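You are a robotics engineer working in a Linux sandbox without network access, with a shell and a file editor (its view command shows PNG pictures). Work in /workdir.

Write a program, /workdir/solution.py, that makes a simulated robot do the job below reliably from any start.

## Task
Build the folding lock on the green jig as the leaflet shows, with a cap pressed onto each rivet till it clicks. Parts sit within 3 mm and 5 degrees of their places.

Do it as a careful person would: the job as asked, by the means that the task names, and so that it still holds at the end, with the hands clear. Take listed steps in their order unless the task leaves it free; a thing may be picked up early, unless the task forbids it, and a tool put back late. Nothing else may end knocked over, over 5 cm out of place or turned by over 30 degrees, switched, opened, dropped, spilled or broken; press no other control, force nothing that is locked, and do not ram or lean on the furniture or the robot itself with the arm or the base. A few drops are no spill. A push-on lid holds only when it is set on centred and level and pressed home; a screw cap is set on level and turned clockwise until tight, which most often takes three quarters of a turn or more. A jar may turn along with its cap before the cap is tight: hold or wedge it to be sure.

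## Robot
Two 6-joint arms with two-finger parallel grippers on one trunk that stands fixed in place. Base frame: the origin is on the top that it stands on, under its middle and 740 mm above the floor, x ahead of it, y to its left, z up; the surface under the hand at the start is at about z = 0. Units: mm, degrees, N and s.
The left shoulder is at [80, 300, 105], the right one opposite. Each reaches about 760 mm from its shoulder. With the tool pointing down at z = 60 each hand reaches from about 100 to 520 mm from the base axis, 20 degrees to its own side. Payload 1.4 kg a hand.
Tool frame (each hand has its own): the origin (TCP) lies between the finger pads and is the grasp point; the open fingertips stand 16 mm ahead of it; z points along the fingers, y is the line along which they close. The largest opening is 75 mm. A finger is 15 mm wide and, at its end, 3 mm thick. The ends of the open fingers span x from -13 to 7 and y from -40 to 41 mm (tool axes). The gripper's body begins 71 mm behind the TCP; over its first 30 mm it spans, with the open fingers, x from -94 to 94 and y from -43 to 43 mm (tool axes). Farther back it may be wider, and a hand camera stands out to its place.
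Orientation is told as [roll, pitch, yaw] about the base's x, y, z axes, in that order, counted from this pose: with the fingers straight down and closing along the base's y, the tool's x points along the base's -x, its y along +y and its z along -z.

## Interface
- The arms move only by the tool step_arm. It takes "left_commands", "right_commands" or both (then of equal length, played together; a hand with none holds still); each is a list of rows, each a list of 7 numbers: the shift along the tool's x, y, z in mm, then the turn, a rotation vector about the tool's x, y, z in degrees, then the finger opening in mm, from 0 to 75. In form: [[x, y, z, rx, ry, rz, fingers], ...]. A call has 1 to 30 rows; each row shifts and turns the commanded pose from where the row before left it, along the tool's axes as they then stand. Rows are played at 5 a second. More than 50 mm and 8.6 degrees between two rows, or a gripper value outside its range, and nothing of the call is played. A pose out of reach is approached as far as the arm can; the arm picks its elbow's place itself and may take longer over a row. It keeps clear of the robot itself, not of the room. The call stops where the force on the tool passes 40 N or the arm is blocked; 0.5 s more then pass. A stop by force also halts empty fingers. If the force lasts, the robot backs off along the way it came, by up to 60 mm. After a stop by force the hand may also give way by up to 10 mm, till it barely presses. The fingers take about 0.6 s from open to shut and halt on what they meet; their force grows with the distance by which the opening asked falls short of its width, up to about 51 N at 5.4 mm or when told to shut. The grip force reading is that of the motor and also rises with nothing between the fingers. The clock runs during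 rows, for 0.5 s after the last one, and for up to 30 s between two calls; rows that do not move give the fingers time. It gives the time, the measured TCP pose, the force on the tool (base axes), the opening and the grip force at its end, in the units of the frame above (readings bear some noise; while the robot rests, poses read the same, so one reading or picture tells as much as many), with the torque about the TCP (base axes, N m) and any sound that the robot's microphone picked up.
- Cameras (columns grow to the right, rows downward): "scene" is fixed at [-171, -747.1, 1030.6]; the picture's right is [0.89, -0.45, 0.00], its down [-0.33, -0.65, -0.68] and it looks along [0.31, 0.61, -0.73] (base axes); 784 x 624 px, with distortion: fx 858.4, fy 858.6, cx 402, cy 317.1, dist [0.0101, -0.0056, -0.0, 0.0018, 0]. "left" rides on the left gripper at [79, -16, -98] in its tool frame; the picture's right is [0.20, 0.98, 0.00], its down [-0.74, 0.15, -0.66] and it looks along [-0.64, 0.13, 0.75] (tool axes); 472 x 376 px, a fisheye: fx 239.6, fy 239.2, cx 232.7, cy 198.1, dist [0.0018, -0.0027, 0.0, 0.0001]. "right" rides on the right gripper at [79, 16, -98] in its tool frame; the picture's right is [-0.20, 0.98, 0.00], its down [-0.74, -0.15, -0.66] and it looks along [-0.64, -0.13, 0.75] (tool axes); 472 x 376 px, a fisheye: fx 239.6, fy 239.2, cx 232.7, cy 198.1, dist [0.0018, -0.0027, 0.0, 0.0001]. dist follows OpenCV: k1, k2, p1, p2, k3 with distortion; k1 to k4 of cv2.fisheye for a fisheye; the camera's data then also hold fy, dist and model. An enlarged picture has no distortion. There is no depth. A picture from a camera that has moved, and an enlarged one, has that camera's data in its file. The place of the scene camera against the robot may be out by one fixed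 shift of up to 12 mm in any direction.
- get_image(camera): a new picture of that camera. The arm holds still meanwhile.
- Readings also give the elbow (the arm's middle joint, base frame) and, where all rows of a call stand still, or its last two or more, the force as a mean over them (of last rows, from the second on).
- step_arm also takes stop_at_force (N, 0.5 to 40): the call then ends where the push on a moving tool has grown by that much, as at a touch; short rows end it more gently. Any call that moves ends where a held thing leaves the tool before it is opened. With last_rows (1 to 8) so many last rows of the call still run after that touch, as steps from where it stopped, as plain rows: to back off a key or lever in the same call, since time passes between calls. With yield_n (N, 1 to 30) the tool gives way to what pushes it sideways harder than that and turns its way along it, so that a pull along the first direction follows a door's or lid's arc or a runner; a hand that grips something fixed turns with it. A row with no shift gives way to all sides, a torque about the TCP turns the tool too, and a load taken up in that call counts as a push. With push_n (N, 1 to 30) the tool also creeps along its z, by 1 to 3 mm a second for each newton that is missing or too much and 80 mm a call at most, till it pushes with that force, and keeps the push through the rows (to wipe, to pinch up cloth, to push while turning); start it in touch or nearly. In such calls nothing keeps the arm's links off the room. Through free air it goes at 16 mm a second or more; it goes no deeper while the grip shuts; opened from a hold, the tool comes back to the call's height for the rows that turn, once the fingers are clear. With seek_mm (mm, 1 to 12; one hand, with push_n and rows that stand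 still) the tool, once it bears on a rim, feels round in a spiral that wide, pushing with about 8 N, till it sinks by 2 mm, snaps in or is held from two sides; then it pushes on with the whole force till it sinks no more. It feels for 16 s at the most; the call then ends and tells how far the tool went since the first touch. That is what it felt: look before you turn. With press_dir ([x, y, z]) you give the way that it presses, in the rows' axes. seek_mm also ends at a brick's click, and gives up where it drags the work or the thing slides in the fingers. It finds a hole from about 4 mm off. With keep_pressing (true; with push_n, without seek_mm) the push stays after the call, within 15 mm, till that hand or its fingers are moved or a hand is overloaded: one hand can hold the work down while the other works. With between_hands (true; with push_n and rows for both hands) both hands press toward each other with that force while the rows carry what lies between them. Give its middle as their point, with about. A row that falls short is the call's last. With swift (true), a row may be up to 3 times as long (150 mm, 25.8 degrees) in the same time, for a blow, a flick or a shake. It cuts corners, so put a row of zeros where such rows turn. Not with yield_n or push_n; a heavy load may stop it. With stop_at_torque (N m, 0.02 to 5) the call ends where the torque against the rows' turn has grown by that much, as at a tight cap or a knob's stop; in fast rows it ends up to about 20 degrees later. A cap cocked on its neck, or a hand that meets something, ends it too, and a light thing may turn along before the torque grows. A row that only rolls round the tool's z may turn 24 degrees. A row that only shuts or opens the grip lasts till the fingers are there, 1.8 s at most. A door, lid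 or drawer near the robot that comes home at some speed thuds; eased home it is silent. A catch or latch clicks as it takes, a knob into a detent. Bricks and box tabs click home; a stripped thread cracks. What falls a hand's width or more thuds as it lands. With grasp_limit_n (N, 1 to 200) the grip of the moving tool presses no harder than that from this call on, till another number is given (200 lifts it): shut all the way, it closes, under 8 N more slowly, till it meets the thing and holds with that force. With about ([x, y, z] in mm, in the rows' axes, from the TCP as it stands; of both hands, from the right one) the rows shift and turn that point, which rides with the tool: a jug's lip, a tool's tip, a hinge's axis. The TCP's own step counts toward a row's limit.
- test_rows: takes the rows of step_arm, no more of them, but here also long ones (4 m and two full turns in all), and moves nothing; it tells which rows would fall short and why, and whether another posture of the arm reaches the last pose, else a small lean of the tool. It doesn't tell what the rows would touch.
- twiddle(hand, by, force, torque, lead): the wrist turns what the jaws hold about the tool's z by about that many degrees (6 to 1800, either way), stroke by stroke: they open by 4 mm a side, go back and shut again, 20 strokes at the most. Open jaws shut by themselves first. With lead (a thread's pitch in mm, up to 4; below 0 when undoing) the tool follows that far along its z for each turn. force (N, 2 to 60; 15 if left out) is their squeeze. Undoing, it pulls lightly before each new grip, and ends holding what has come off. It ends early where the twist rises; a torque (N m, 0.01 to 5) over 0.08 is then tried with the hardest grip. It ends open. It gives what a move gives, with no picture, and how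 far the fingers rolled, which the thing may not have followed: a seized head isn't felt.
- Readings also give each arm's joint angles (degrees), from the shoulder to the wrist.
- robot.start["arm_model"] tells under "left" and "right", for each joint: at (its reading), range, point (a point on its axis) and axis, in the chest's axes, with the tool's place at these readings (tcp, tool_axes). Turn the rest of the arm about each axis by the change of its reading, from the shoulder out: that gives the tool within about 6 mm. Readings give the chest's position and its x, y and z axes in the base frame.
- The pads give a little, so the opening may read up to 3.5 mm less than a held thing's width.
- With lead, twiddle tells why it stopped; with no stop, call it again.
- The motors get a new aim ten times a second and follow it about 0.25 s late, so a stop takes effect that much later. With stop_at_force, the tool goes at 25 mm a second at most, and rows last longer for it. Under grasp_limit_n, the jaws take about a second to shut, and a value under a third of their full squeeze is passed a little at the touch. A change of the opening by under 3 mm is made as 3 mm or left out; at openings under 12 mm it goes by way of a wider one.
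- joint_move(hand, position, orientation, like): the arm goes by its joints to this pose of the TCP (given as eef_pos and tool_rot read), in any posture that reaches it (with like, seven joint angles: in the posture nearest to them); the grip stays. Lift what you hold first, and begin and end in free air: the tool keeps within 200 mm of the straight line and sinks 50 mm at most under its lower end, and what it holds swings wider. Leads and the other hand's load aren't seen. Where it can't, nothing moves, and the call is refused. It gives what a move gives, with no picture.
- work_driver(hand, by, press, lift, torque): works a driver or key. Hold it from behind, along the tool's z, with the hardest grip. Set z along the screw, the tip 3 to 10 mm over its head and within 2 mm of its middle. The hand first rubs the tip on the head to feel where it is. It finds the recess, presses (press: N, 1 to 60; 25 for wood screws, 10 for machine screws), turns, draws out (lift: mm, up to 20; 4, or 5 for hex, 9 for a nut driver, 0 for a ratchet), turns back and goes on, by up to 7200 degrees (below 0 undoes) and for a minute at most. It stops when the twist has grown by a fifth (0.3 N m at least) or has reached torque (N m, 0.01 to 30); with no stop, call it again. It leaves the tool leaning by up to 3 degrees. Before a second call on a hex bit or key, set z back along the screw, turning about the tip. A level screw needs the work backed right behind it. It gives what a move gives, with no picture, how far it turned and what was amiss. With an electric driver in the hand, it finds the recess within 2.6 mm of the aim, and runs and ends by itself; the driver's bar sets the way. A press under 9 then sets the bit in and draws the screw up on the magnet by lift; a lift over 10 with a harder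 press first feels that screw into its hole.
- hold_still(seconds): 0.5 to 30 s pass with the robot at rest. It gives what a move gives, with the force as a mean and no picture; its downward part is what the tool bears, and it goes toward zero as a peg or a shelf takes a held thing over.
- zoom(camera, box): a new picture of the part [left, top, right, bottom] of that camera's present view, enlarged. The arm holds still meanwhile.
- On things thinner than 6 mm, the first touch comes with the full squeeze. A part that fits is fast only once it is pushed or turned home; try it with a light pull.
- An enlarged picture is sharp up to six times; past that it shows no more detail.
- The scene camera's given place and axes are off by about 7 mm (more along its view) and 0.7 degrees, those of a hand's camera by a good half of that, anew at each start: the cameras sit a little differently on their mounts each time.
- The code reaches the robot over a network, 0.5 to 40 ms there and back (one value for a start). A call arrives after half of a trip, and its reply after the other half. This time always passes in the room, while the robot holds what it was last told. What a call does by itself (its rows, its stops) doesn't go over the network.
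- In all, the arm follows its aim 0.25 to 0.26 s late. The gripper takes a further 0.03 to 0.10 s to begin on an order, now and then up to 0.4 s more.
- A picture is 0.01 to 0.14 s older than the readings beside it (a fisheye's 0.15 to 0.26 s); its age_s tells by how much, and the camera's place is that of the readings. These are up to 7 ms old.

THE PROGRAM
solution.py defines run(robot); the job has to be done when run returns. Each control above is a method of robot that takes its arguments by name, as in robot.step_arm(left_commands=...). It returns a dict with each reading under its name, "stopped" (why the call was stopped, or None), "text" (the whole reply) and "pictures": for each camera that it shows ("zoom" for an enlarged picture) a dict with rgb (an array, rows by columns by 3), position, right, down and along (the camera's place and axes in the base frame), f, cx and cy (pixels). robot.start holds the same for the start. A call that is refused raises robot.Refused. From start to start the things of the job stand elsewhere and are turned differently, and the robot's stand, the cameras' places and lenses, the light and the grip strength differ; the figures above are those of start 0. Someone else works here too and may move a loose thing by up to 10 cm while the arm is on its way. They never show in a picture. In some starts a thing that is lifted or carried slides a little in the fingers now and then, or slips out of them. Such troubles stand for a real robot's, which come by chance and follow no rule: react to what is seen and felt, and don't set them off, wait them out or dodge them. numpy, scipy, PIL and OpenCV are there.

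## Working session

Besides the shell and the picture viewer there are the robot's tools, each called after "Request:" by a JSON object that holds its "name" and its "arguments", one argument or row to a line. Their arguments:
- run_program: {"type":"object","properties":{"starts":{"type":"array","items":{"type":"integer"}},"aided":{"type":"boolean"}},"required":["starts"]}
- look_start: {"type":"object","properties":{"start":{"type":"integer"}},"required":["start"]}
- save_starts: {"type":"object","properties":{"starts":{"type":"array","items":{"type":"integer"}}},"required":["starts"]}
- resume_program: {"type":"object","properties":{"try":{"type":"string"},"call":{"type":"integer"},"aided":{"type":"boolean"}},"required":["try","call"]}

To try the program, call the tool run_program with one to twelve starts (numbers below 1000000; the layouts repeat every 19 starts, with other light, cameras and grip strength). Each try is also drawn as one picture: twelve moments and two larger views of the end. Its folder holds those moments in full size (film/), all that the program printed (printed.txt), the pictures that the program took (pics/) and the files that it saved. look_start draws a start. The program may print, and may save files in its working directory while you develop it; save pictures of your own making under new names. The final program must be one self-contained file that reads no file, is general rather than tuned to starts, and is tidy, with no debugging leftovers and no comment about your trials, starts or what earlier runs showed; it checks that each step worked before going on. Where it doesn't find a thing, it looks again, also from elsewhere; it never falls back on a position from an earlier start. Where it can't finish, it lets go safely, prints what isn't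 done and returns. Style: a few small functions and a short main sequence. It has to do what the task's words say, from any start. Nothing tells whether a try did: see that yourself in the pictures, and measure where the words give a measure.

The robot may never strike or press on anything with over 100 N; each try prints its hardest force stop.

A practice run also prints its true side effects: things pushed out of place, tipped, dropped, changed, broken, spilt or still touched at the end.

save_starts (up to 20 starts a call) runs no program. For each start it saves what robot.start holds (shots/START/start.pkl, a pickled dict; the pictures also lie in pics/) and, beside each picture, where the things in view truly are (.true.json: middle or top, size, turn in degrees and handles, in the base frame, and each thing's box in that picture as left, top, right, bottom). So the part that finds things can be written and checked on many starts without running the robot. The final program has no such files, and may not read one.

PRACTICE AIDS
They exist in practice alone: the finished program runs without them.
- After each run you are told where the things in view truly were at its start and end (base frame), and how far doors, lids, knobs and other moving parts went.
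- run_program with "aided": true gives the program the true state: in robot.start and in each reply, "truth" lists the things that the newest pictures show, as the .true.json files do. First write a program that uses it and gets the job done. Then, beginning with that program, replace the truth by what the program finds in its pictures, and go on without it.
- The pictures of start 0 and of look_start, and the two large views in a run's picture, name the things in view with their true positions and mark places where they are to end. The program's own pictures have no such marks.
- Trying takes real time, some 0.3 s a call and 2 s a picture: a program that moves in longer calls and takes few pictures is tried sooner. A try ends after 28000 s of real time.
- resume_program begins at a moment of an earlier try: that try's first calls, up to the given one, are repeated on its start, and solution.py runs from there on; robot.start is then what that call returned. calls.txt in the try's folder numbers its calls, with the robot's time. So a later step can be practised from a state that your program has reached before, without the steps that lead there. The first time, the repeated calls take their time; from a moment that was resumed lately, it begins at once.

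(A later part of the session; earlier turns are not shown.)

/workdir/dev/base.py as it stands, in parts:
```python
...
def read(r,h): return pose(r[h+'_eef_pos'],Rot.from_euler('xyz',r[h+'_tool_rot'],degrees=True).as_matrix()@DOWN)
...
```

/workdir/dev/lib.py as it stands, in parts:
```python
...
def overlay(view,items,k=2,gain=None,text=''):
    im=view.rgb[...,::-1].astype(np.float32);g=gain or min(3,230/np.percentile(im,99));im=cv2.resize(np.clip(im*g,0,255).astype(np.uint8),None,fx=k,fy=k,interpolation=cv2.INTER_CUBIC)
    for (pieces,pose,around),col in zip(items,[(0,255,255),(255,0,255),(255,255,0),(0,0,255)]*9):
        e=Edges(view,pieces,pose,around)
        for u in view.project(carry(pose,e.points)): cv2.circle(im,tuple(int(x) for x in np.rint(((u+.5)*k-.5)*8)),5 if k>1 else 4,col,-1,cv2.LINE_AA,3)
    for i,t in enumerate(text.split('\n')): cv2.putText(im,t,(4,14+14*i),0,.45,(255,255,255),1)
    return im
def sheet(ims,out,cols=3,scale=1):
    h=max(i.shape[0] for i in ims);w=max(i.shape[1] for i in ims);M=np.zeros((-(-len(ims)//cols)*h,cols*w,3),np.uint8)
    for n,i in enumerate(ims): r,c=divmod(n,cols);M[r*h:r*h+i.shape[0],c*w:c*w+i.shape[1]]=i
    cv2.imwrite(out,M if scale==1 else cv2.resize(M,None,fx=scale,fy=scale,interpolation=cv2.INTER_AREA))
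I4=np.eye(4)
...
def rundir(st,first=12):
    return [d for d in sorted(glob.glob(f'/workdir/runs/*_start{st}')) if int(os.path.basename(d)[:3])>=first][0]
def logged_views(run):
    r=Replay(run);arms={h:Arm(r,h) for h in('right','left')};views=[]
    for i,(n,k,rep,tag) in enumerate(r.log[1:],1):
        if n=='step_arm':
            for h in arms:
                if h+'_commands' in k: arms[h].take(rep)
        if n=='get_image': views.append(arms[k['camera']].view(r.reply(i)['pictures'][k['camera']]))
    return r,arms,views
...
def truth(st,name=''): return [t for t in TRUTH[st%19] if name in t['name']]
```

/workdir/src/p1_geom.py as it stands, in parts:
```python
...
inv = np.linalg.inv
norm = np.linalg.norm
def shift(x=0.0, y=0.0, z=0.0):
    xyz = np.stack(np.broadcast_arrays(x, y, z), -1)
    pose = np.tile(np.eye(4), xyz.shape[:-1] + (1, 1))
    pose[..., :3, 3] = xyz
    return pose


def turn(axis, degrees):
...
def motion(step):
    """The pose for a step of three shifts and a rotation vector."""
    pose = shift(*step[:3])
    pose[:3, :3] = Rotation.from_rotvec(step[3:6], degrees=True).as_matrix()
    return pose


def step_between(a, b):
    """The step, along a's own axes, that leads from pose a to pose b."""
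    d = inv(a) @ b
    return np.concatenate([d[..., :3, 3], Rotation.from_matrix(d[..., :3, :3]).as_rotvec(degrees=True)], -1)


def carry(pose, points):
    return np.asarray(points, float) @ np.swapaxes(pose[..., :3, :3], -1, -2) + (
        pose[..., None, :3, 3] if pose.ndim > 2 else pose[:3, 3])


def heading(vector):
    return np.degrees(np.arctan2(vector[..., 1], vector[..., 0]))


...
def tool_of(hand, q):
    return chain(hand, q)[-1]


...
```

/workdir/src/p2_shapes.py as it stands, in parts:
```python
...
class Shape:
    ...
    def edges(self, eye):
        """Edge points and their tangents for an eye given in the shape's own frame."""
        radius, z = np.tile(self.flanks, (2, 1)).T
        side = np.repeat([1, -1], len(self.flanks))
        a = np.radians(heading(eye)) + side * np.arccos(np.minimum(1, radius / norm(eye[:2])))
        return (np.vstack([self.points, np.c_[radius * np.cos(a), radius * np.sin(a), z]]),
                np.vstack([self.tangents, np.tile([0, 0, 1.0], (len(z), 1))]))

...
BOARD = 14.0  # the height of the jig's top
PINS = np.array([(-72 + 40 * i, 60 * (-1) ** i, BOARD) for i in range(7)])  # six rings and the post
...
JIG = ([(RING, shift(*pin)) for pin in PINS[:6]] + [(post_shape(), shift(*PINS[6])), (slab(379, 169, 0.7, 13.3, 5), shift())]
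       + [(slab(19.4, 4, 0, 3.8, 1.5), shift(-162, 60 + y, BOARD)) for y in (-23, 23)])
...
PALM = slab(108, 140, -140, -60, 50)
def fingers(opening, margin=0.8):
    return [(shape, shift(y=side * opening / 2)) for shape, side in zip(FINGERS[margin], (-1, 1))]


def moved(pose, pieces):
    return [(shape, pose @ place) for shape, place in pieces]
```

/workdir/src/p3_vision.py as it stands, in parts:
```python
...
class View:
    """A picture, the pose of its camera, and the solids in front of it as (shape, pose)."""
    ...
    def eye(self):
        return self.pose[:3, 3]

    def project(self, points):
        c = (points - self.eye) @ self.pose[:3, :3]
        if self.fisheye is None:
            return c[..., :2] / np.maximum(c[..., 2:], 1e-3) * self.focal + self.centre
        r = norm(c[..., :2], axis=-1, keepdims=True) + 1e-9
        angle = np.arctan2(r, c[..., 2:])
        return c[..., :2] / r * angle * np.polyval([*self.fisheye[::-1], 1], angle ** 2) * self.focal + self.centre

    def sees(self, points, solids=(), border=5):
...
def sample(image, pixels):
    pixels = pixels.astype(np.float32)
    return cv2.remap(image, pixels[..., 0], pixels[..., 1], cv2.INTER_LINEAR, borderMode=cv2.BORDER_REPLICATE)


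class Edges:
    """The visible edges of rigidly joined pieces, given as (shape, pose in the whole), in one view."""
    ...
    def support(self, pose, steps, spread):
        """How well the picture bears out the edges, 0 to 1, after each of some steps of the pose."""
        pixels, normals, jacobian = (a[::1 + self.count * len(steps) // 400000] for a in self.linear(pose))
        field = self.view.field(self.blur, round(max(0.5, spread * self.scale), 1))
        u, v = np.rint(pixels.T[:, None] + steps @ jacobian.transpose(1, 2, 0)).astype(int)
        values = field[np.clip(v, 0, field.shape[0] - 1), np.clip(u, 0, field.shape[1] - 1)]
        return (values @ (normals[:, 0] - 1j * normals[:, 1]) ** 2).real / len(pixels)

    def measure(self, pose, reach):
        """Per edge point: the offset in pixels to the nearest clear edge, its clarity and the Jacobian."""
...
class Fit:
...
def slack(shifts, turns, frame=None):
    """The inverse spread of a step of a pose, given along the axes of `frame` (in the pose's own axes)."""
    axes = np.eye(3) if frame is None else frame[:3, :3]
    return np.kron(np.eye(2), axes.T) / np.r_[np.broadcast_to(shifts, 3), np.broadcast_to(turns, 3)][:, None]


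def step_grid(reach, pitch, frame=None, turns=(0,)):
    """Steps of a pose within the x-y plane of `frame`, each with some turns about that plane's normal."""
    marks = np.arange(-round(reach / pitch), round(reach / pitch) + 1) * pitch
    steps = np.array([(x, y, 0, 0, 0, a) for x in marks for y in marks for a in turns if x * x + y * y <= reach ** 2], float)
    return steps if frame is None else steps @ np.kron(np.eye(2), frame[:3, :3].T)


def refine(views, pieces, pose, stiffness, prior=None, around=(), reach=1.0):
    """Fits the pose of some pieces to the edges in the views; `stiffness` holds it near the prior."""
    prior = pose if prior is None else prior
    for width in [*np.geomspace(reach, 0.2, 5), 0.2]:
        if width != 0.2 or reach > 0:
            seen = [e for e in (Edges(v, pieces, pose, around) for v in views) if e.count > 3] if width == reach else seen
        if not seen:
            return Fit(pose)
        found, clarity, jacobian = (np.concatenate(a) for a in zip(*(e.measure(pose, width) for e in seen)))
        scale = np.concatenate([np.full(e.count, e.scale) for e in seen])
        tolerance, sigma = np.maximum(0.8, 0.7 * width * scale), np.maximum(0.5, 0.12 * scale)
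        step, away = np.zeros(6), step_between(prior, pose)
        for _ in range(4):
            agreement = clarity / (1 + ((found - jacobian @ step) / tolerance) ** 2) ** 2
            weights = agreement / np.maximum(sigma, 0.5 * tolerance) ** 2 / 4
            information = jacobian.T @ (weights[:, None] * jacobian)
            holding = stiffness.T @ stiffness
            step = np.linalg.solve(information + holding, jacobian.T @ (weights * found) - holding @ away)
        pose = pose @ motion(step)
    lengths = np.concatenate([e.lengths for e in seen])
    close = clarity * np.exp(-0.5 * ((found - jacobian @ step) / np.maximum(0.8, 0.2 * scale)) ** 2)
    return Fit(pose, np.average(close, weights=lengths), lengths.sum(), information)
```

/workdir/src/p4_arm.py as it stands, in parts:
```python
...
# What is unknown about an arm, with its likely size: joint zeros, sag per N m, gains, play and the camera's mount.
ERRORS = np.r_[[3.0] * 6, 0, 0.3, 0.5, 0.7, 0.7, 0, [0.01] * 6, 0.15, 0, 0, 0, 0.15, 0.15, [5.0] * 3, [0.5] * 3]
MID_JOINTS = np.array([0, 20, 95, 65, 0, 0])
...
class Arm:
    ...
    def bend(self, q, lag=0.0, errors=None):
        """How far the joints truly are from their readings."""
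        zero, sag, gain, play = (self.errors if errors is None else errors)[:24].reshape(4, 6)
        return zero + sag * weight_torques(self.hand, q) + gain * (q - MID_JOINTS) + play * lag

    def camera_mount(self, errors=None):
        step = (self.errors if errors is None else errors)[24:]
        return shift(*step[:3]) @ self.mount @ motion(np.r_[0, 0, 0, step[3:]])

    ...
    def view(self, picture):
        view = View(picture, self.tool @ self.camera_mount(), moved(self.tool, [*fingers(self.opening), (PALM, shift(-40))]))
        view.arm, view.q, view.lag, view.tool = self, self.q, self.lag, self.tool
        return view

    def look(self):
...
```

View /workdir/tmp/m.png

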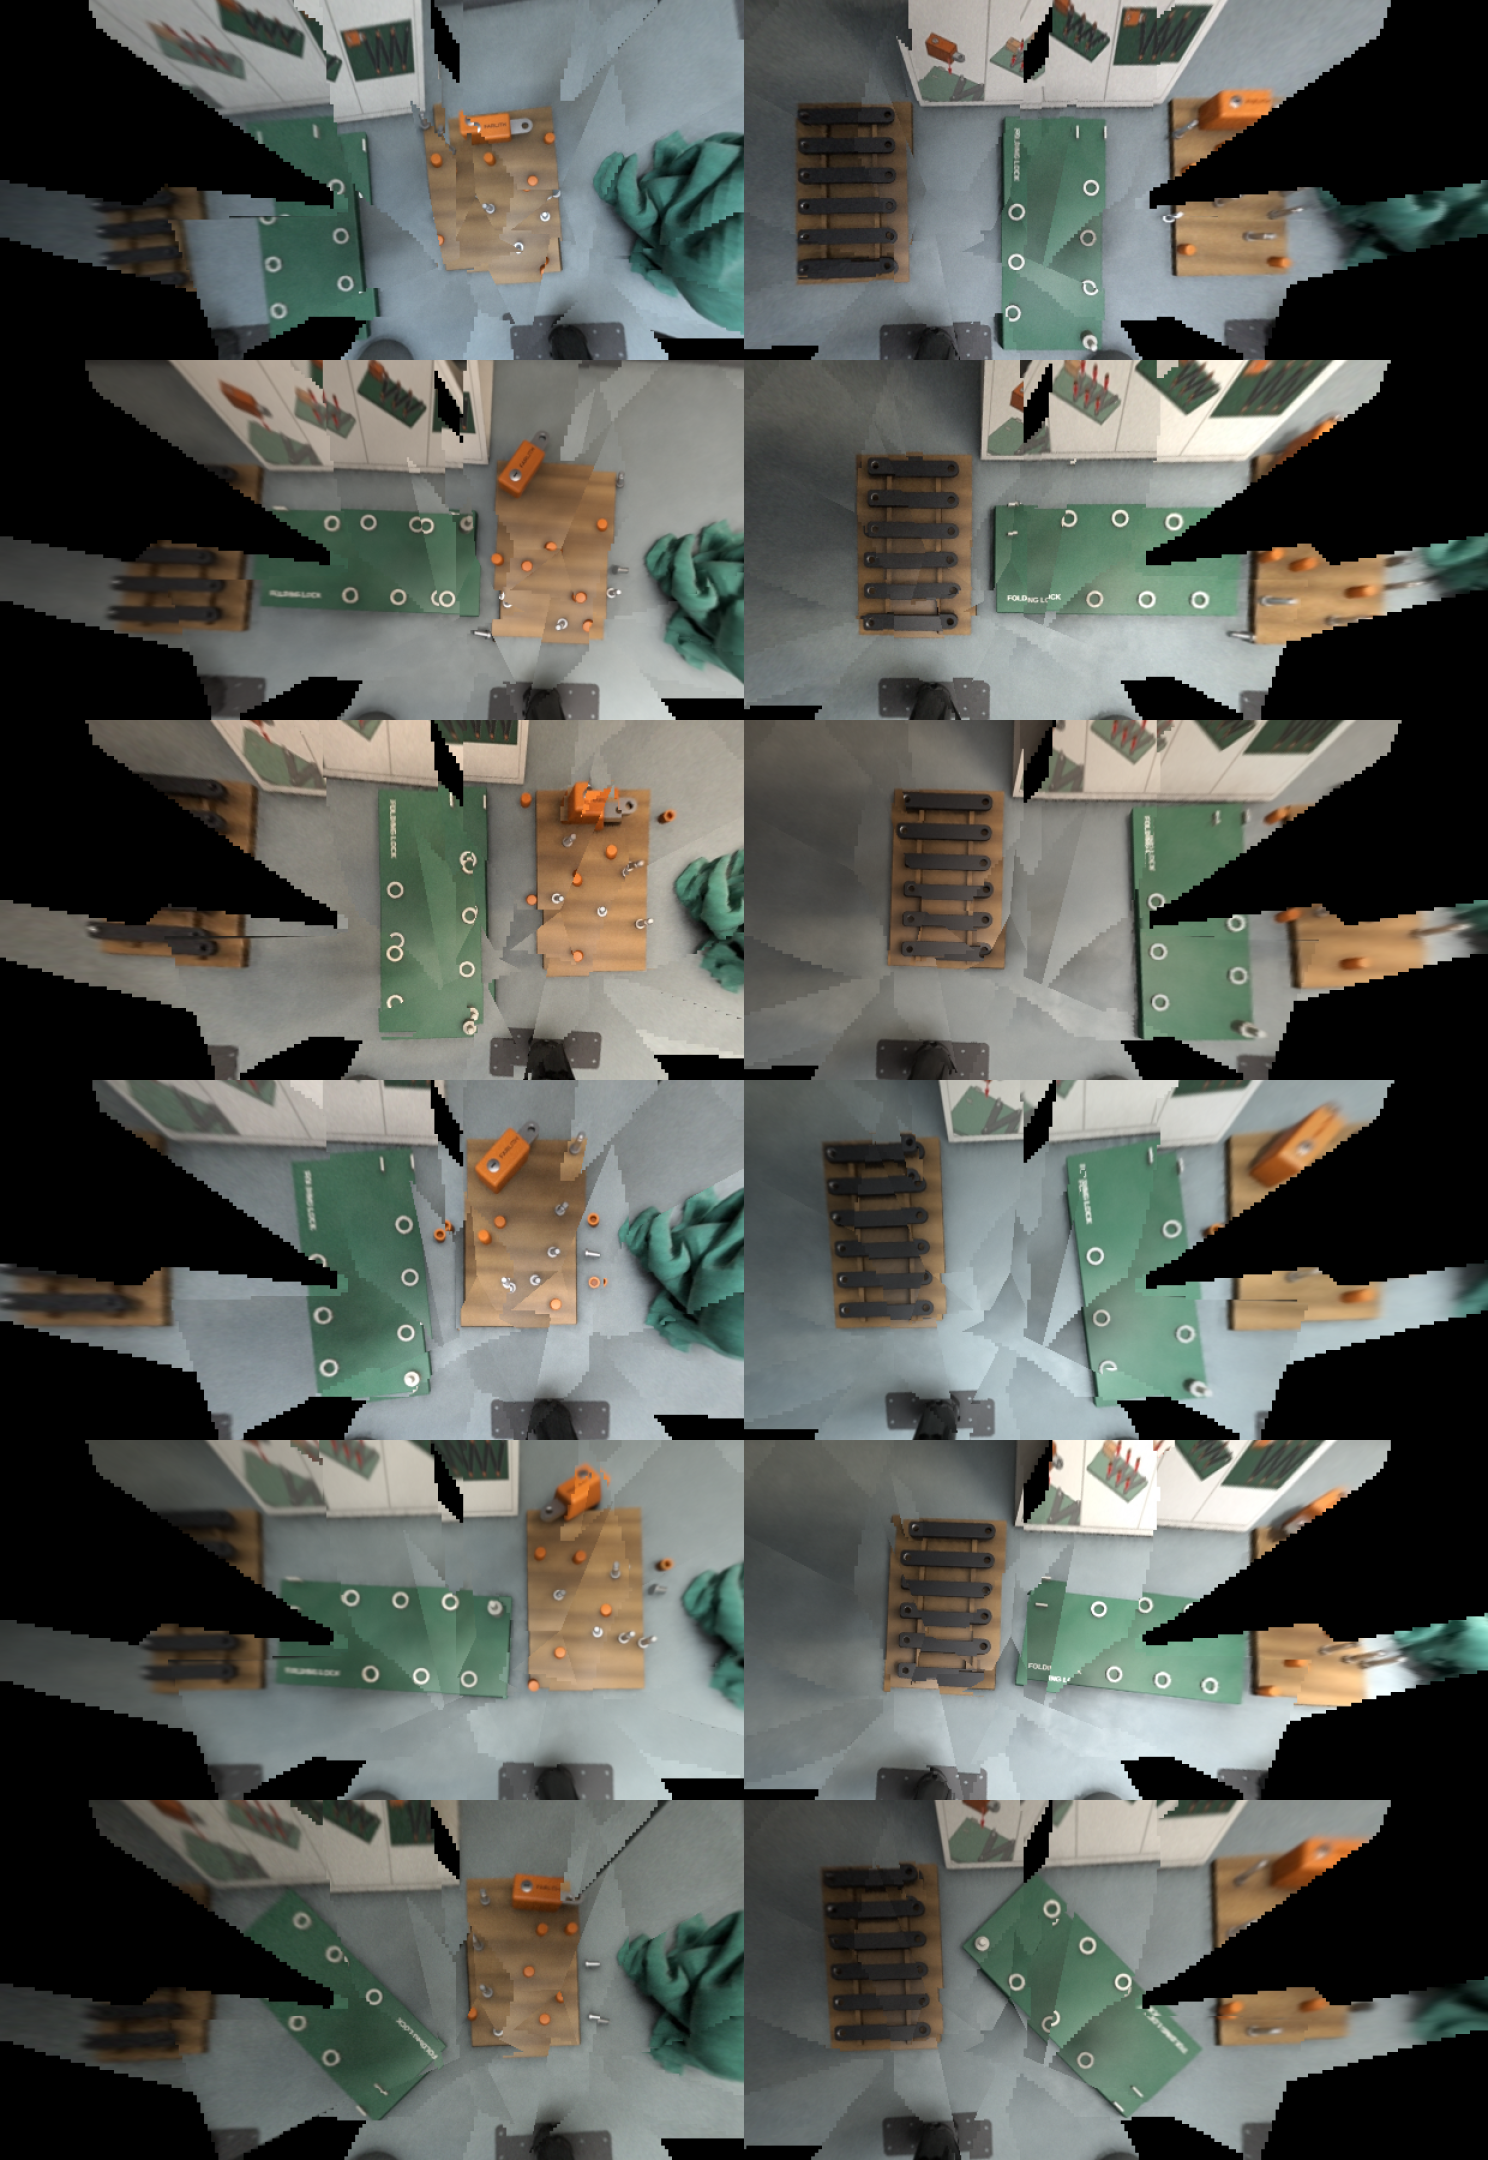

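```bash
cd /workdir && python - <<'E'
import re
s=open('src/p3_vision.py').read()
old=s[s.index('def refine('):]
new='''def refine(views, pieces, pose, stiffness, prior=None, around=(), reach=1.0):
    """Fits the pose of some pieces to the edges in the views; `stiffness` holds it near the prior."""
    prior, holding = pose if prior is None else prior, stiffness.T @ stiffness
    seen = [edges for edges in (Edges(view, pieces, pose, around) for view in views) if edges.count > 3]
    if not seen:
        return Fit(pose)
    scale = np.concatenate([np.full(edges.count, edges.scale) for edges in seen])
    for width in [*np.geomspace(reach, 0.2, 5), 0.2]:
        found, clarity, jacobian = (np.concatenate(a) for a in zip(*(edges.measure(pose, width) for edges in seen)))
        tolerance, sigma = np.maximum(0.8, 0.7 * width * scale), np.maximum(0.5, 0.12 * scale)
        step, away = np.zeros(6), step_between(prior, pose)
        for _ in range(4):
            agreement = clarity / (1 + ((found - jacobian @ step) / tolerance) ** 2) ** 2
            weights = agreement / np.maximum(sigma, 0.5 * tolerance) ** 2 / 4
            information = jacobian.T @ (weights[:, None] * jacobian)
            step = np.linalg.solve(information + holding, jacobian.T @ (weights * found) - holding @ away)
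        pose = pose @ motion(step)
    lengths = np.concatenate([edges.lengths for edges in seen])
    close = clarity * np.exp(-0.5 * ((found - jacobian @ step) / np.maximum(0.8, 0.2 * scale)) ** 2)
    return Fit(pose, np.average(close, weights=lengths), lengths.sum(), information)


'''
open('src/p3_vision.py','w').write(s.replace(old,new))
E
cat > dev/s2.py <<'E'
exec(open('dev/lib.py').read())
ims=[]
for st in range(19):
    r,arms,views=logged_views(rundir(st))
    for h,a in arms.items():
        vs=[View(dict(a.lens,rgb=v.rgb),a.mount) for v in views if v.arm is a]
        P=fingers(75,-0.05);t=time.time()
        # coarse: shifts across the line of sight
        fr=a.mount
        steps=step_grid(9,0.5,fr,(0,))
        sc=sum(Edges(v,P,I4).support(I4,steps,1.0) for v in vs)
        p0=motion(steps[sc.argmax()])
        f=refine(vs,P,p0,slack(4,0.7),I4,reach=2.0)
        f=refine(vs,P,f.pose,slack(4,0.7),I4,reach=0.6)
        fa=refine(vs[:3],P,p0,slack(4,0.7),I4,reach=2.0);fb=refine(vs[3:],P,p0,slack(4,0.7),I4,reach=2.0)
        print(st,h[0],step_between(I4,f.pose),'%.2f'%f.match,'coarse',steps[sc.argmax()][:3],'split',step_between(fa.pose,fb.pose),'%.1fs'%(time.time()-t))
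        if st in(1,7,12): ims.append(overlay(vs[1],[(P,f.pose,())],2)[250:650,150:800])
sheet(ims,'tmp/m.png',2)
E
python dev/s2.py
```

```text
0 r [-0.37 -2.35  0.63 -0.3  -1.95  0.23] 0.37 coarse [-0.33 -2.11 -0.66] split [ 0.32  0.07 -1.16  0.23 -0.29  0.37] 0.3s
0 l [ 0.14 -1.17  0.72 -0.36  0.51  0.24] 0.60 coarse [-0.3  -1.47 -0.  ] split [ 0.01  0.01 -0.37 -0.18  0.06 -0.02] 0.3s
1 r [-7.41  3.04 -0.5  -0.04  0.18  0.22] 0.61 coarse [-6.46  3.25 -4.92] split [ 0.01 -0.09  0.16 -0.16 -0.14 -0.17] 0.3s
1 l [-2.57 -6.63  0.33  0.05  0.39  0.07] 0.64 coarse [-2.52 -6.63 -0.98] split [ 0.07 -0.01 -0.42 -0.02 -0.07 -0.02] 0.2s
2 r [ 0.81 -0.76 -2.86  0.28  0.45  0.13] 0.64 coarse [-0.17 -1.06 -0.33] split [ 0.04  0.   -0.05 -0.08 -0.11 -0.03] 0.3s
2 l [ 5.28  1.34  2.14  0.09  0.77 -0.63] 0.65 coarse [4.2  1.68 3.29] split [ 0.04 -0.01 -0.4  -0.12 -0.01 -0.05] 0.2s
3 r [0.98 0.59 1.86 0.18 0.39 0.47] 0.68 coarse [1.11 0.23 0.98] split [ 0.06 -0.01  0.09 -0.09 -0.11 -0.  ] 0.2s
3 l [ 0.62 -1.83 -2.91 -0.14  0.39 -0.01] 0.64 coarse [-0.3  -1.47  0.  ] split [ 0.09 -0.02 -0.32  0.01  0.04 -0.01] 0.3s
4 r [-1.86  0.34  5.01  0.37  0.39  0.38] 0.63 coarse [-0.47  0.41 -0.33] split [ 0.04 -0.    0.06 -0.07  0.02 -0.02] 0.3s
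4 l [-0.62  0.17  2.56 -0.35  0.57  0.2 ] 0.69 coarse [0. 0. 0.] split [ 0.11 -0.   -0.62 -0.14  0.07  0.02] 0.3s
5 r [-7.96  1.88  1.47  0.32  0.27 -0.33] 0.59 coarse [-6.35  2.76 -4.93] split [ 0.08 -0.04 -0.03 -0.06  0.06 -0.1 ] 0.3s
5 l [ 0.83  0.17 -5.15 -0.59  0.8   0.04] 0.63 coarse [-0.74  0.15 -0.66] split [ 0.07 -0.02 -0.29 -0.05  0.09 -0.04] 0.3s
6 r [-4.2  -0.26  3.27  0.38  0.26  0.2 ] 0.63 coarse [-2.69 -0.04 -2.3 ] split [ 0.07 -0.05 -0.02 -0.16 -0.05 -0.12] 0.3s
6 l [-4.17 -1.7  -2.57  0.25  0.59 -0.07] 0.58 coarse [-4.57 -1.61 -3.61] split [ 0.02 -0.04 -0.26 -0.11  0.07 -0.11] 0.3s
7 r [-3.53  1.89  3.53  0.06  0.21  0.5 ] 0.64 coarse [-2.35  2.06 -1.64] split [-0.02  0.05  0.11 -0.02 -0.09  0.08] 0.3s
7 l [-2.36 -1.01  1.34 -0.35  0.5  -0.36] 0.69 coarse [-1.78 -1.16 -1.31] split [ 0.02 -0.04 -0.28 -0.09  0.08 -0.07] 0.2s
8 r [-1.63 -2.68  1.62  0.75  0.67  0.67] 0.64 coarse [-0.97 -2.76 -1.31] split [ 0.05 -0.05  0.05 -0.04  0.02 -0.07] 0.3s
8 l [-2.98  0.09  4.39 -0.64  0.19 -0.  ] 0.66 coarse [-1.58 -0.18 -1.31] split [ 0.01 -0.03 -0.4  -0.   -0.12 -0.04] 0.2s
9 r [ 2.34 -1.02 -2.49  0.64  0.93  0.2 ] 0.66 coarse [ 1.41 -1.24  0.98] split [ 0.07  0.02  0.03 -0.08  0.06  0.01] 0.3s
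9 l [-5.66 -4.42 -2.26  0.04  0.43 -0.12] 0.63 coarse [-5.55 -4.47 -3.93] split [ 0.07 -0.02 -0.45 -0.02  0.01 -0.05] 0.3s
10 r [0.05 6.4  1.02 0.19 0.18 0.2 ] 0.62 coarse [-0.11  6.1   1.  ] split [ 0.06 -0.08  0.08 -0.16 -0.03 -0.16] 0.2s
10 l [ 1.35 -1.35  2.12  0.05  0.48 -0.21] 0.64 coarse [ 1.28 -1.29  1.31] split [ 0.07 -0.07 -0.61 -0.02 -0.09 -0.1 ] 0.2s
11 r [ 2.9   1.89 -3.32  0.21  0.31  0.74] 0.65 coarse [1.64 1.36 1.64] split [ 0.04  0.01  0.19 -0.15 -0.04 -0.02] 0.2s
11 l [-0.89  7.28  4.58 -0.14  0.51 -0.25] 0.69 coarse [ 0.32  7.09 -0.97] split [ 0.04 -0.07 -0.4  -0.11  0.04 -0.14] 0.2s
12 r [-4.37 -1.17  2.32  0.59  0.61  0.75] 0.65 coarse [-2.85 -1.1  -2.63] split [ 0.03 -0.04  0.04 -0.07 -0.   -0.09] 0.2s
12 l [-3.06 -2.89 -1.16  0.11  0.41 -0.39] 0.71 coarse [-3.29 -2.89 -2.3 ] split [ 0.11 -0.03 -0.45 -0.05  0.07 -0.07] 0.2s
13 r [-4.57 -1.72 -7.44  0.59  0.54  0.28] 0.62 coarse [-5.34 -2.13 -4.92] split [ 0.04  0.03  0.06 -0.08 -0.04  0.02] 0.2s
13 l [ 0.15 -3.22 -3.75 -0.21  0.35 -0.17] 0.68 coarse [-0.61 -2.94 -0.  ] split [ 0.1  -0.06 -0.48  0.06  0.04 -0.07] 0.2s
14 r [ 0.61 -5.17 -3.31  0.78  0.4   0.66] 0.63 coarse [ 0.01 -5.61 -1.  ] split [-0.    0.04  0.13 -0.03 -0.05  0.1 ] 0.2s
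14 l [ 1.13  2.09 -5.53  0.15  0.9  -0.24] 0.69 coarse [-0.23  2.6  -0.65] split [ 0.04  0.01 -0.47 -0.16  0.09  0.04] 0.2s
15 r [-3.14  0.48  3.75  0.1   0.45  0.09] 0.62 coarse [-1.68  0.67 -1.31] split [ 0.03  0.02  0.03 -0.09 -0.08  0.01] 0.2s
15 l [ 3.22 -5.97 -3.13 -0.34  0.12  0.82] 0.68 coarse [ 1.85 -6.    2.62] split [ 0.07 -0.03 -0.33 -0.05  0.08 -0.07] 0.2s
16 r [-1.46  3.64 -2.74  0.12  0.16  0.65] 0.64 coarse [-2.19  3.12 -1.31] split [ 0.07 -0.01  0.13 -0.1  -0.01 -0.02] 0.3s
16 l [ 1.54  1.53 -0.06 -0.48  0.87 -0.18] 0.72 coarse [1.15 1.8  0.66] split [ 0.04 -0.01 -0.33 -0.03 -0.    0.  ] 0.3s
17 r [-0.63 -3.36 -3.08  0.6   0.43  0.16] 0.69 coarse [-1.24 -3.32 -1.64] split [ 0.02  0.08  0.09 -0.06 -0.08  0.13] 0.3s
17 l [ 3.29 -0.87 -5.71 -0.37  0.08 -0.15] 0.68 coarse [ 1.84 -0.38  1.64] split [ 0.1  -0.03 -0.48  0.03 -0.06 -0.02] 0.3s
18 r [-3.69 -4.27 -1.19  0.73  0.58  0.61] 0.58 coarse [-3.35 -4.27 -3.61] split [ 0.08  0.    0.05 -0.09  0.02 -0.02] 0.3s
18 l [ 0.9  -1.76 -0.83 -0.1   0.2  -0.46] 0.60 coarse [ 0.44 -1.62  0.66] split [ 0.04 -0.12 -0.46  0.1  -0.05 -0.15] 0.3s
```

View /workdir/tmp/m.png

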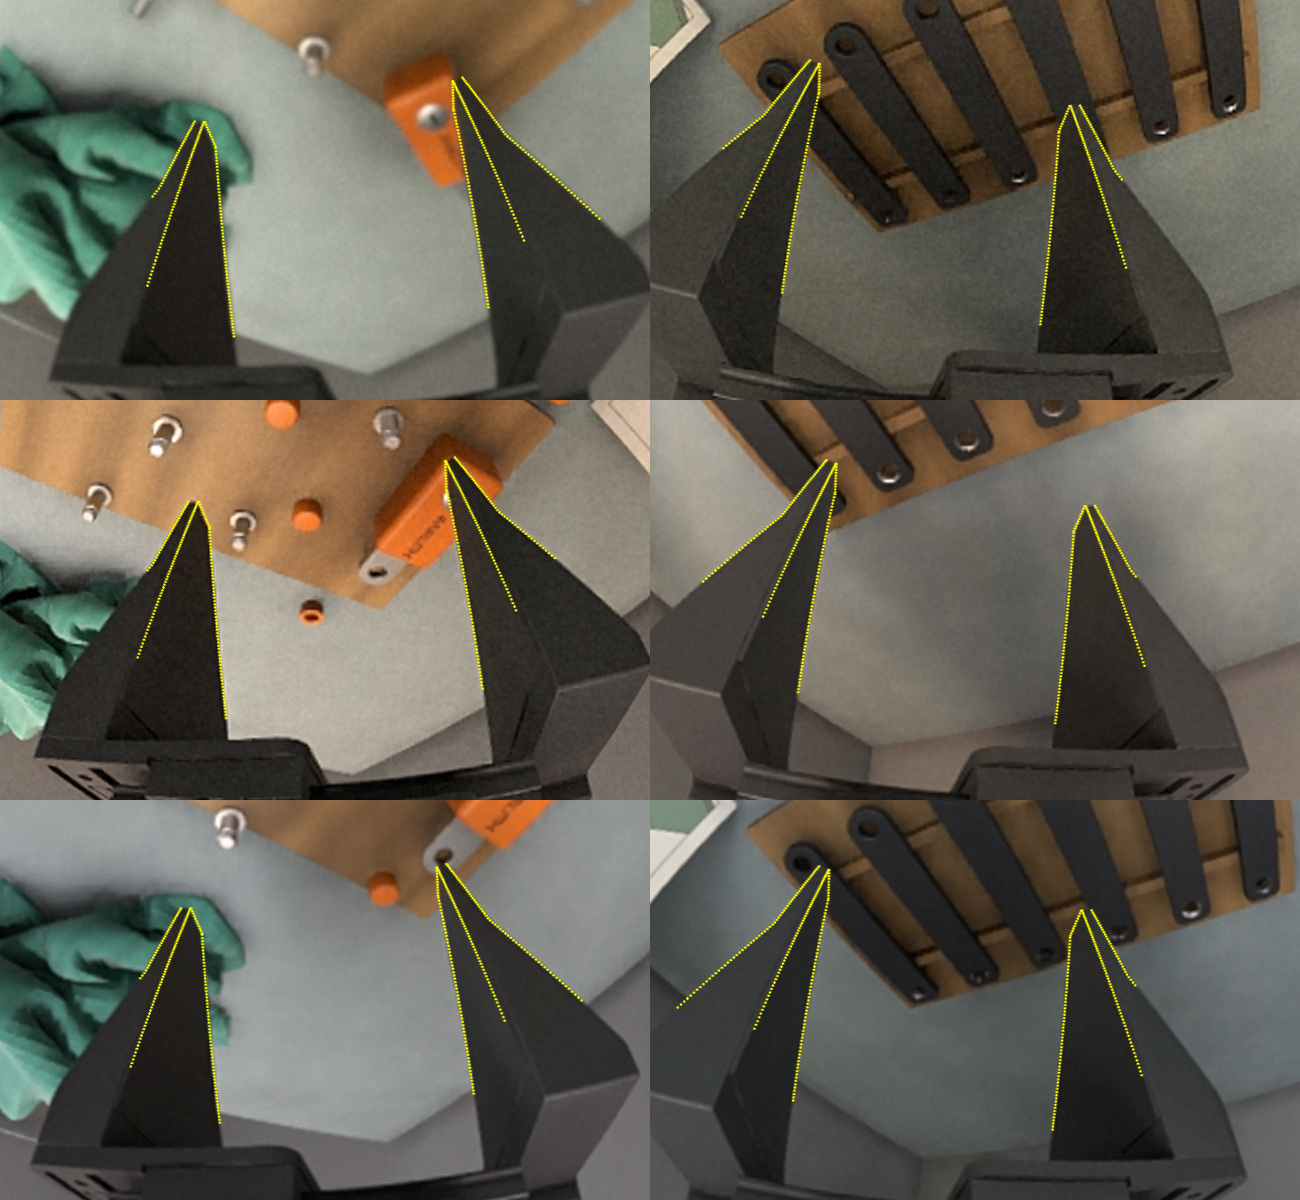

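```bash
cd /workdir && python - <<'E'
s=open('src/p3_vision.py').read()
a=s.index('def step_grid(');b=s.index('def refine(')
s=s[:a]+'''def search(views, pieces, pose, reaches, pitch, frame=None, around=()):
    """Tries a grid of steps of a pose, up to `reaches` along and about the axes of `frame`; gives the best and its support."""
    size = np.ptp(np.vstack([carry(place, shape.corners) for shape, place in pieces]), axis=0).max()
    pitches = np.repeat([pitch, np.degrees(2 * pitch / size)], 3)
    counts = np.rint(np.array(reaches) / pitches).astype(int)
    marks = np.indices(2 * counts + 1).reshape(6, -1).T - counts
    steps = marks[norm(marks[:, :3] / (counts[:3] + 0.5), axis=1) <= 1] * pitches
    steps = steps if frame is None else steps @ np.kron(np.eye(2), frame[:3, :3].T)
    seen = [edges for edges in (Edges(view, pieces, pose, around) for view in views) if edges.count > 3]
    support = sum((edges.support(pose, steps, 0.7 * pitch) / len(seen) for edges in seen), np.zeros(len(steps)))
    return pose @ motion(steps[support.argmax()]), support.max()


'''+s[b:]
open('src/p3_vision.py','w').write(s)
s=open('src/p4_arm.py').read()
s=s.replace("0.15, 0, 0, 0, 0.15, 0.15, [5.0] * 3, [0.5] * 3]","0.15, 0, 0, 0, 0.15, 0.15, [0.3] * 3, [0.5] * 3]")
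s=s.replace('''        step = (self.errors if errors is None else errors)[24:]
        return shift(*step[:3]) @ self.mount @ motion(np.r_[0, 0, 0, step[3:]])''','''        return motion((self.errors if errors is None else errors)[24:]) @ self.mount

    def cameras(self, q, lag, errors=None):
        return tool_of(self.hand, q + self.bend(q, lag, errors)) @ self.camera_mount(errors)''')
s=s.replace('''        view = View(picture, self.tool @ self.camera_mount(), moved(self.tool, [*fingers(self.opening), (PALM, shift(-40))]))
        view.arm, view.q, view.lag, view.tool = self, self.q, self.lag, self.tool
        return view
''','''        view = View(picture, np.eye(4))
        view.arm, view.q, view.lag, view.opening = self, self.q, self.lag, self.opening
        return self.locate(view)

    def locate(self, view):
        """Places a view of this arm by what is now known of its errors."""
        view.pose = self.cameras(view.q, view.lag)
        view.tool = view.pose @ inv(self.camera_mount())
        view.solids = moved(view.tool, [*fingers(view.opening), (PALM, shift(-40))])
        return view
''')
open('src/p4_arm.py','w').write(s)
E
cat > src/p5_survey.py <<'E'
# ---------------------------------------------------------------- finding the jig and gauging the arms on it

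CELL = 2.0
PLAN = np.stack(np.meshgrid(np.arange(20, 660, CELL), np.arange(-620, 620, CELL), indexing="ij"), -1)


def cell_of(points):
    """The row and column of the plan under some points."""
    cells = np.rint((np.asarray(points)[..., :2] - PLAN[0, 0]) / CELL).astype(int)
    return tuple(np.moveaxis(np.clip(cells, 0, np.array(PLAN.shape[:2]) - 1), -1, 0))


def blurred(image, mm):
    return cv2.GaussianBlur(image.astype(np.float32), (0, 0), mm / CELL)


def from_above(view, z):
    """A view laid out on the level z: red and blue against green, brightness (all as logarithms), and where it is valid."""
    points = np.dstack([PLAN, np.full(PLAN.shape[:2], z)])
    coarse = points[1::4, 1::4]
    seen = view.sees(coarse.reshape(-1, 3)).reshape(coarse.shape[:2]).astype(np.uint8)
    seen = cv2.erode(np.kron(seen, np.ones((4, 4), np.uint8)), np.ones((5, 5))) > 0
    logs = np.log(sample(cv2.GaussianBlur(view.rgb.astype(np.float32), (0, 0), 0.7), view.project(points)) + 4)
    return np.dstack([logs[..., ::2] - logs[..., 1:2], logs[..., 1]]), seen


def gauge_mount(arm, views):
    """Finds how the camera sits on the hand from the outline of the open fingers."""
    views, pieces = [View({**arm.lens, "rgb": view.rgb}, arm.mount) for view in views], fingers(75, -0.05)
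    pose, _ = search(views[::2], pieces, np.eye(4), [12, 12, 12, 0, 0, 0], 1.5)
    for reach in (2.0, 0.6):
        pose = refine(views, pieces, pose, slack(5, 0.7), np.eye(4), reach=reach).pose
    arm.mount = inv(pose) @ arm.mount


def rings_in(view):
    """The directions from the camera to pale rings on green."""
    level = BOARD + 2.2
    picture, seen = from_above(view, level)
    r = norm(np.indices((21, 21)) - 10, axis=0) * CELL
    band, hole, around = (np.clip(np.minimum(r - a, b - r) / CELL + 0.5, 0, 1) for a, b in ((9, 13), (-9, 6), (16, 20)))
    band, hole, around = (cv2.filter2D(picture, -1, zone / zone.sum()) for zone in (band, hole, around))
    red = [1, 0, 1]
    contrast = (2 * band - hole - around) @ red / 2
    found = (contrast > 0.3) & (contrast == cv2.dilate(contrast, np.ones((15, 15)))) & ((band - hole) @ red > 0.25)
    found &= (around[..., :2] < band[..., :2] - [0.1, 0]).all(-1) & (cv2.erode(seen.astype(np.uint8), np.ones((13, 13))) > 0)
    rays = []
    for i, j in np.argwhere(found[1:-1, 1:-1] & (norm(PLAN - view.eye[:2], axis=-1) < 330)[1:-1, 1:-1]) + 1:
        peak = [(c - a) / (2 * (2 * b - a - c)) for a, b, c in (contrast[i - 1:i + 2, j], contrast[i, j - 1:j + 2])]
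        rays.append(carry(inv(view.pose), [*(PLAN[i, j] + CELL * np.array(peak)), level]))
    return [ray / norm(ray) for ray in rays]


def on_level(view, ray, z):
    way = view.pose[:3, :3] @ ray
    return view.eye + way * (z - view.eye[2]) / way[2]


def place_jig(sightings):
    """The pose of the jig, or that turned end for end, that puts its rings nearest to the sightings."""
    votes = np.zeros(PLAN.shape[:2])
    np.add.at(votes, cell_of([on_level(view, ray, BOARD) for view, ray in sightings]), 1)
    votes, middles = np.sqrt(blurred(votes, 12)), PLAN[20:-60:2, 100:-100:2].reshape(-1, 2)
    best = 0, None
    for yaw in range(0, 180, 3):
        score = votes[cell_of(middles[:, None] + carry(turn(Z, yaw), PINS[:6])[:, :2])].sum(1)
        best = max(best, (score.max(), shift(*middles[score.argmax()]) @ turn(Z, yaw)), key=lambda b: b[0])
    return best[1]


def gauge_arms(sightings, jig, reach):
    """Fits the arms' errors and the jig's pose to the sightings within `reach` of a ring; gives that pose and the misses."""
    rings, groups = PINS[:6] + [0, 0, 2.2], {}
    for view, ray in sightings:
        distances = norm(carry(jig, rings) - on_level(view, ray, BOARD), axis=1)
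        if distances.min() < reach:
            groups.setdefault(view.arm, []).append((view.q, view.lag, ray, rings[distances.argmin()]))
    groups = {arm: [np.array(column) for column in zip(*rows)] for arm, rows in groups.items()}

    def unpack(p):
        return jig @ shift(p[0], p[1]) @ turn(Z, p[2]), zip(groups, p[3:].reshape(len(groups), -1) * ERRORS)

    def misses(p):
        pose, errors = unpack(p)
        for arm, error in errors:
            q, lag, rays, points = groups[arm]
            seen = carry(inv(arm.cameras(q, lag, error)) @ pose, points[:, None])[:, 0]
            yield np.degrees(seen / norm(seen, axis=1, keepdims=True) - rays)

    def residuals(p):
        off = np.vstack([*misses(p)]) / (reach / 50)
        return np.r_[(off / (1 + (off ** 2).sum(1, keepdims=True) / 4) ** 0.3).ravel(), p[3:]]

    p = least_squares(residuals, np.zeros(3 + len(groups) * len(ERRORS)), max_nfev=15).x
    pose, errors = unpack(p)
    for arm, error in errors:
        arm.errors = error
    for view, _ in sightings:
        view.arm.locate(view)
    return pose, norm(np.vstack([*misses(p)]), axis=1)


def right_way_round(jig, views):
    """The rings look the same with the jig turned end for end; its board does not."""
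    middle = shift(*PINS[:6].mean(0) * [1, 1, 0])
    ways = [jig, jig @ middle @ turn(Z, 180) @ inv(middle)]
    return max(ways, key=lambda way: sum(refine([view], JIG[6:], way, slack(2, 0.5), reach=2).evidence for view in views))


E
cat > dev/s3.py <<'E'
exec(open('dev/lib.py').read())
def survey(run,verbose=False):
    r,arms,views=logged_views(run)
    for a in arms.values(): gauge_mount(a,[v for v in views if v.arm is a][:7])
    for v in views: v.arm.locate(v)
    S=[(v,ray) for v in views for ray in rings_in(v)]
    jig=j0=place_jig(S)
    for reach in(35,15,7): jig,m=gauge_arms(S,jig,reach)
    jig=right_way_round(jig,views)
    return r,arms,views,jig,S,m
if __name__=='__main__':
  for st in range(19):
    t=time.time();r,arms,views,jig,S,m=survey(rundir(st))
    T=truth(st,'jig')[0]
    print(st,'n',[sum(v.arm is a for v,_ in S) for a in arms.values()],len(m),'miss %.2f %.2f'%(np.median(m),m.max()),'err',jig[:2,3]-T['centre'][:2],'%.1f'%((heading(jig[:3,0])-T['yaw']+180)%360-180),arms['right'].errors[:6],arms['left'].errors[:6],'%.1fs'%(time.time()-t))
E
python dev/s3.py
```

```text
0 n [6, 14] 19 miss 0.07 0.20 err [-1.36  2.06] -0.0 [-0.82 -0.64  0.49 -0.37  1.93 -4.67] [ 0.29 -0.77  0.56 -0.98 -0.59 -1.42] 5.8s
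1 n [6, 11] 17 miss 0.04 0.18 err [-17.27  -4.21] 0.0 [ 0.45 -0.65  0.97  2.51 -0.83  5.59] [ 0.5  -0.21  0.6   3.05 -0.91  3.6 ] 6.7s
2 n [7, 18] 25 miss 0.06 0.29 err [-1.54  8.59] 1.7 [ 2.12  0.39 -0.67 -1.43 -2.37 -3.52] [ 0.86  0.35 -0.26  1.18  1.41 -0.92] 6.8s
3 n [16, 15] 31 miss 0.05 0.16 err [-0.01  6.4 ] 1.6 [ 1.97  0.66 -1.02 -0.81 -0.86  1.44] [ 1.33  0.11 -0.05  1.35  0.16  0.3 ] 7.5s
4 n [13, 15] 28 miss 0.09 0.24 err [-1.98 -3.25] -0.7 [-0.37  0.4   0.    1.35 -1.3  -2.73] [-1.77 -0.09 -0.66 -0.65  1.51  3.92] 7.6s
5 n [10, 14] 24 miss 0.05 0.15 err [-0.81 -6.43] -1.1 [-1.36 -0.21  0.05  1.51  0.57  2.4 ] [-1.16  0.25 -0.39 -0.51  0.26  0.71] 6.3s
6 n [1, 20] 20 miss 0.06 0.15 err [18.15 -4.55] -0.0 [0. 0. 0. 0. 0. 0.] [-0.   -0.12 -0.34 -3.92 -0.3   5.18] 3.5s
7 n [14, 5] 19 miss 0.03 0.11 err [-9.43 -7.12] -0.8 [-0.58 -0.46  0.41  1.8  -0.74  1.87] [-0.95  0.32  0.28 -0.58  1.09  1.83] 6.1s
8 n [7, 13] 15 miss 0.03 0.15 err [-2.08  2.15] 1.0 [-0.98 -1.14  0.34  1.63 -0.21  0.61] [ 0.69  0.68 -0.59  1.76  0.36  2.06] 8.0s
9 n [12, 13] 25 miss 0.04 0.16 err [0.08 7.15] 1.7 [ 2.03  0.14 -0.32 -2.03 -1.79 -0.7 ] [ 1.35  0.39 -0.41  1.51  0.51 -0.34] 6.8s
10 n [6, 14] 20 miss 0.04 0.12 err [  7.77 -15.37] -2.5 [-2.15 -0.48  0.42  1.86 -2.58 -2.52] [-2.1   0.1  -0.68 -3.33 -1.13  0.74] 7.0s
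11 n [12, 12] 24 miss 0.08 0.17 err [-8.21  6.67] 0.8 [ 0.64 -1.06 -0.4   1.08 -0.1  -6.38] [-0.16  0.14  0.26  2.1   2.43 -1.1 ] 6.5s
12 n [12, 14] 26 miss 0.07 0.14 err [ 4.54 -3.94] -0.7 [-1.04 -0.03 -0.32 -0.2   1.32  1.12] [-0.68 -0.5  -0.37 -1.68  0.01  1.33] 6.5s
13 n [13, 12] 23 miss 0.05 0.24 err [-9.37 -1.18] -0.1 [ 0.65  0.31  0.33  1.66 -1.52 -0.98] [-0.62  0.1   0.16  1.96  1.5  -0.89] 6.8s
14 n [14, 15] 29 miss 0.07 0.16 err [ 5.28 -1.88] -0.6 [-0.05  0.07 -0.71  0.15 -1.39 -3.05] [-1.34 -0.62 -0.32 -2.17  1.2   0.73] 6.2s
15 n [4, 18] 22 miss 0.06 0.13 err [3.2  1.88] 0.5 [-2.43 -0.99  1.53 -1.48  1.54 -4.29] [ 0.42 -0.26  0.4  -0.98  0.15  0.28] 6.6s
16 n [15, 9] 24 miss 0.04 0.14 err [ 2.71 -2.43] -0.9 [-1.02  0.01 -0.33  0.32  1.08 -1.34] [-1.05 -0.55  0.17 -2.09  1.81  3.03] 6.0s
17 n [10, 15] 25 miss 0.05 0.22 err [-2.89  0.94] 0.7 [ 2.01  0.19  0.12 -0.88 -1.62  3.07] [-0.    0.81 -0.75  1.82  0.58  1.05] 6.6s
18 n [8, 17] 25 miss 0.06 0.19 err [-3.42  6.21] 1.0 [ 1.96 -0.95  0.5  -1.69 -1.98 -3.5 ] [ 1.61 -0.4   0.28  1.25 -0.74 -2.19] 6.4s
```

```bash
cd /workdir && cat > dev/s4.py <<'E'
exec(open('dev/s3.py').read().split("if __name__")[0])
import pickle
ims=[]
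for st in range(19):
    r,arms,views,jig,S,m=survey(rundir(st))
    for v in views: v.arm.locate(v)
    pickle.dump(({h:(a.mount,a.errors) for h,a in arms.items()},jig),open(f'tmp/cal{st}.pkl','wb'))
    best=np.zeros(PLAN.shape[:2]);M=np.zeros(PLAN.shape[:2]+(3,),np.uint8)
    for v in views:
        _,seen=from_above(v,9);im=sample(v.rgb,v.project(np.dstack([PLAN,np.full(best.shape,9)])))
        w=seen/(np.sum((PLAN-v.eye[:2])**2,-1)+1e4)
        M[w>best]=im[w>best];best=np.maximum(best,w)
    ims.append(M[::-1,::-1,::-1][10:-30,:])
sheet(ims,'tmp/m.png',3,1.0)
E
python dev/s4.py
```

```text
(no output)
```

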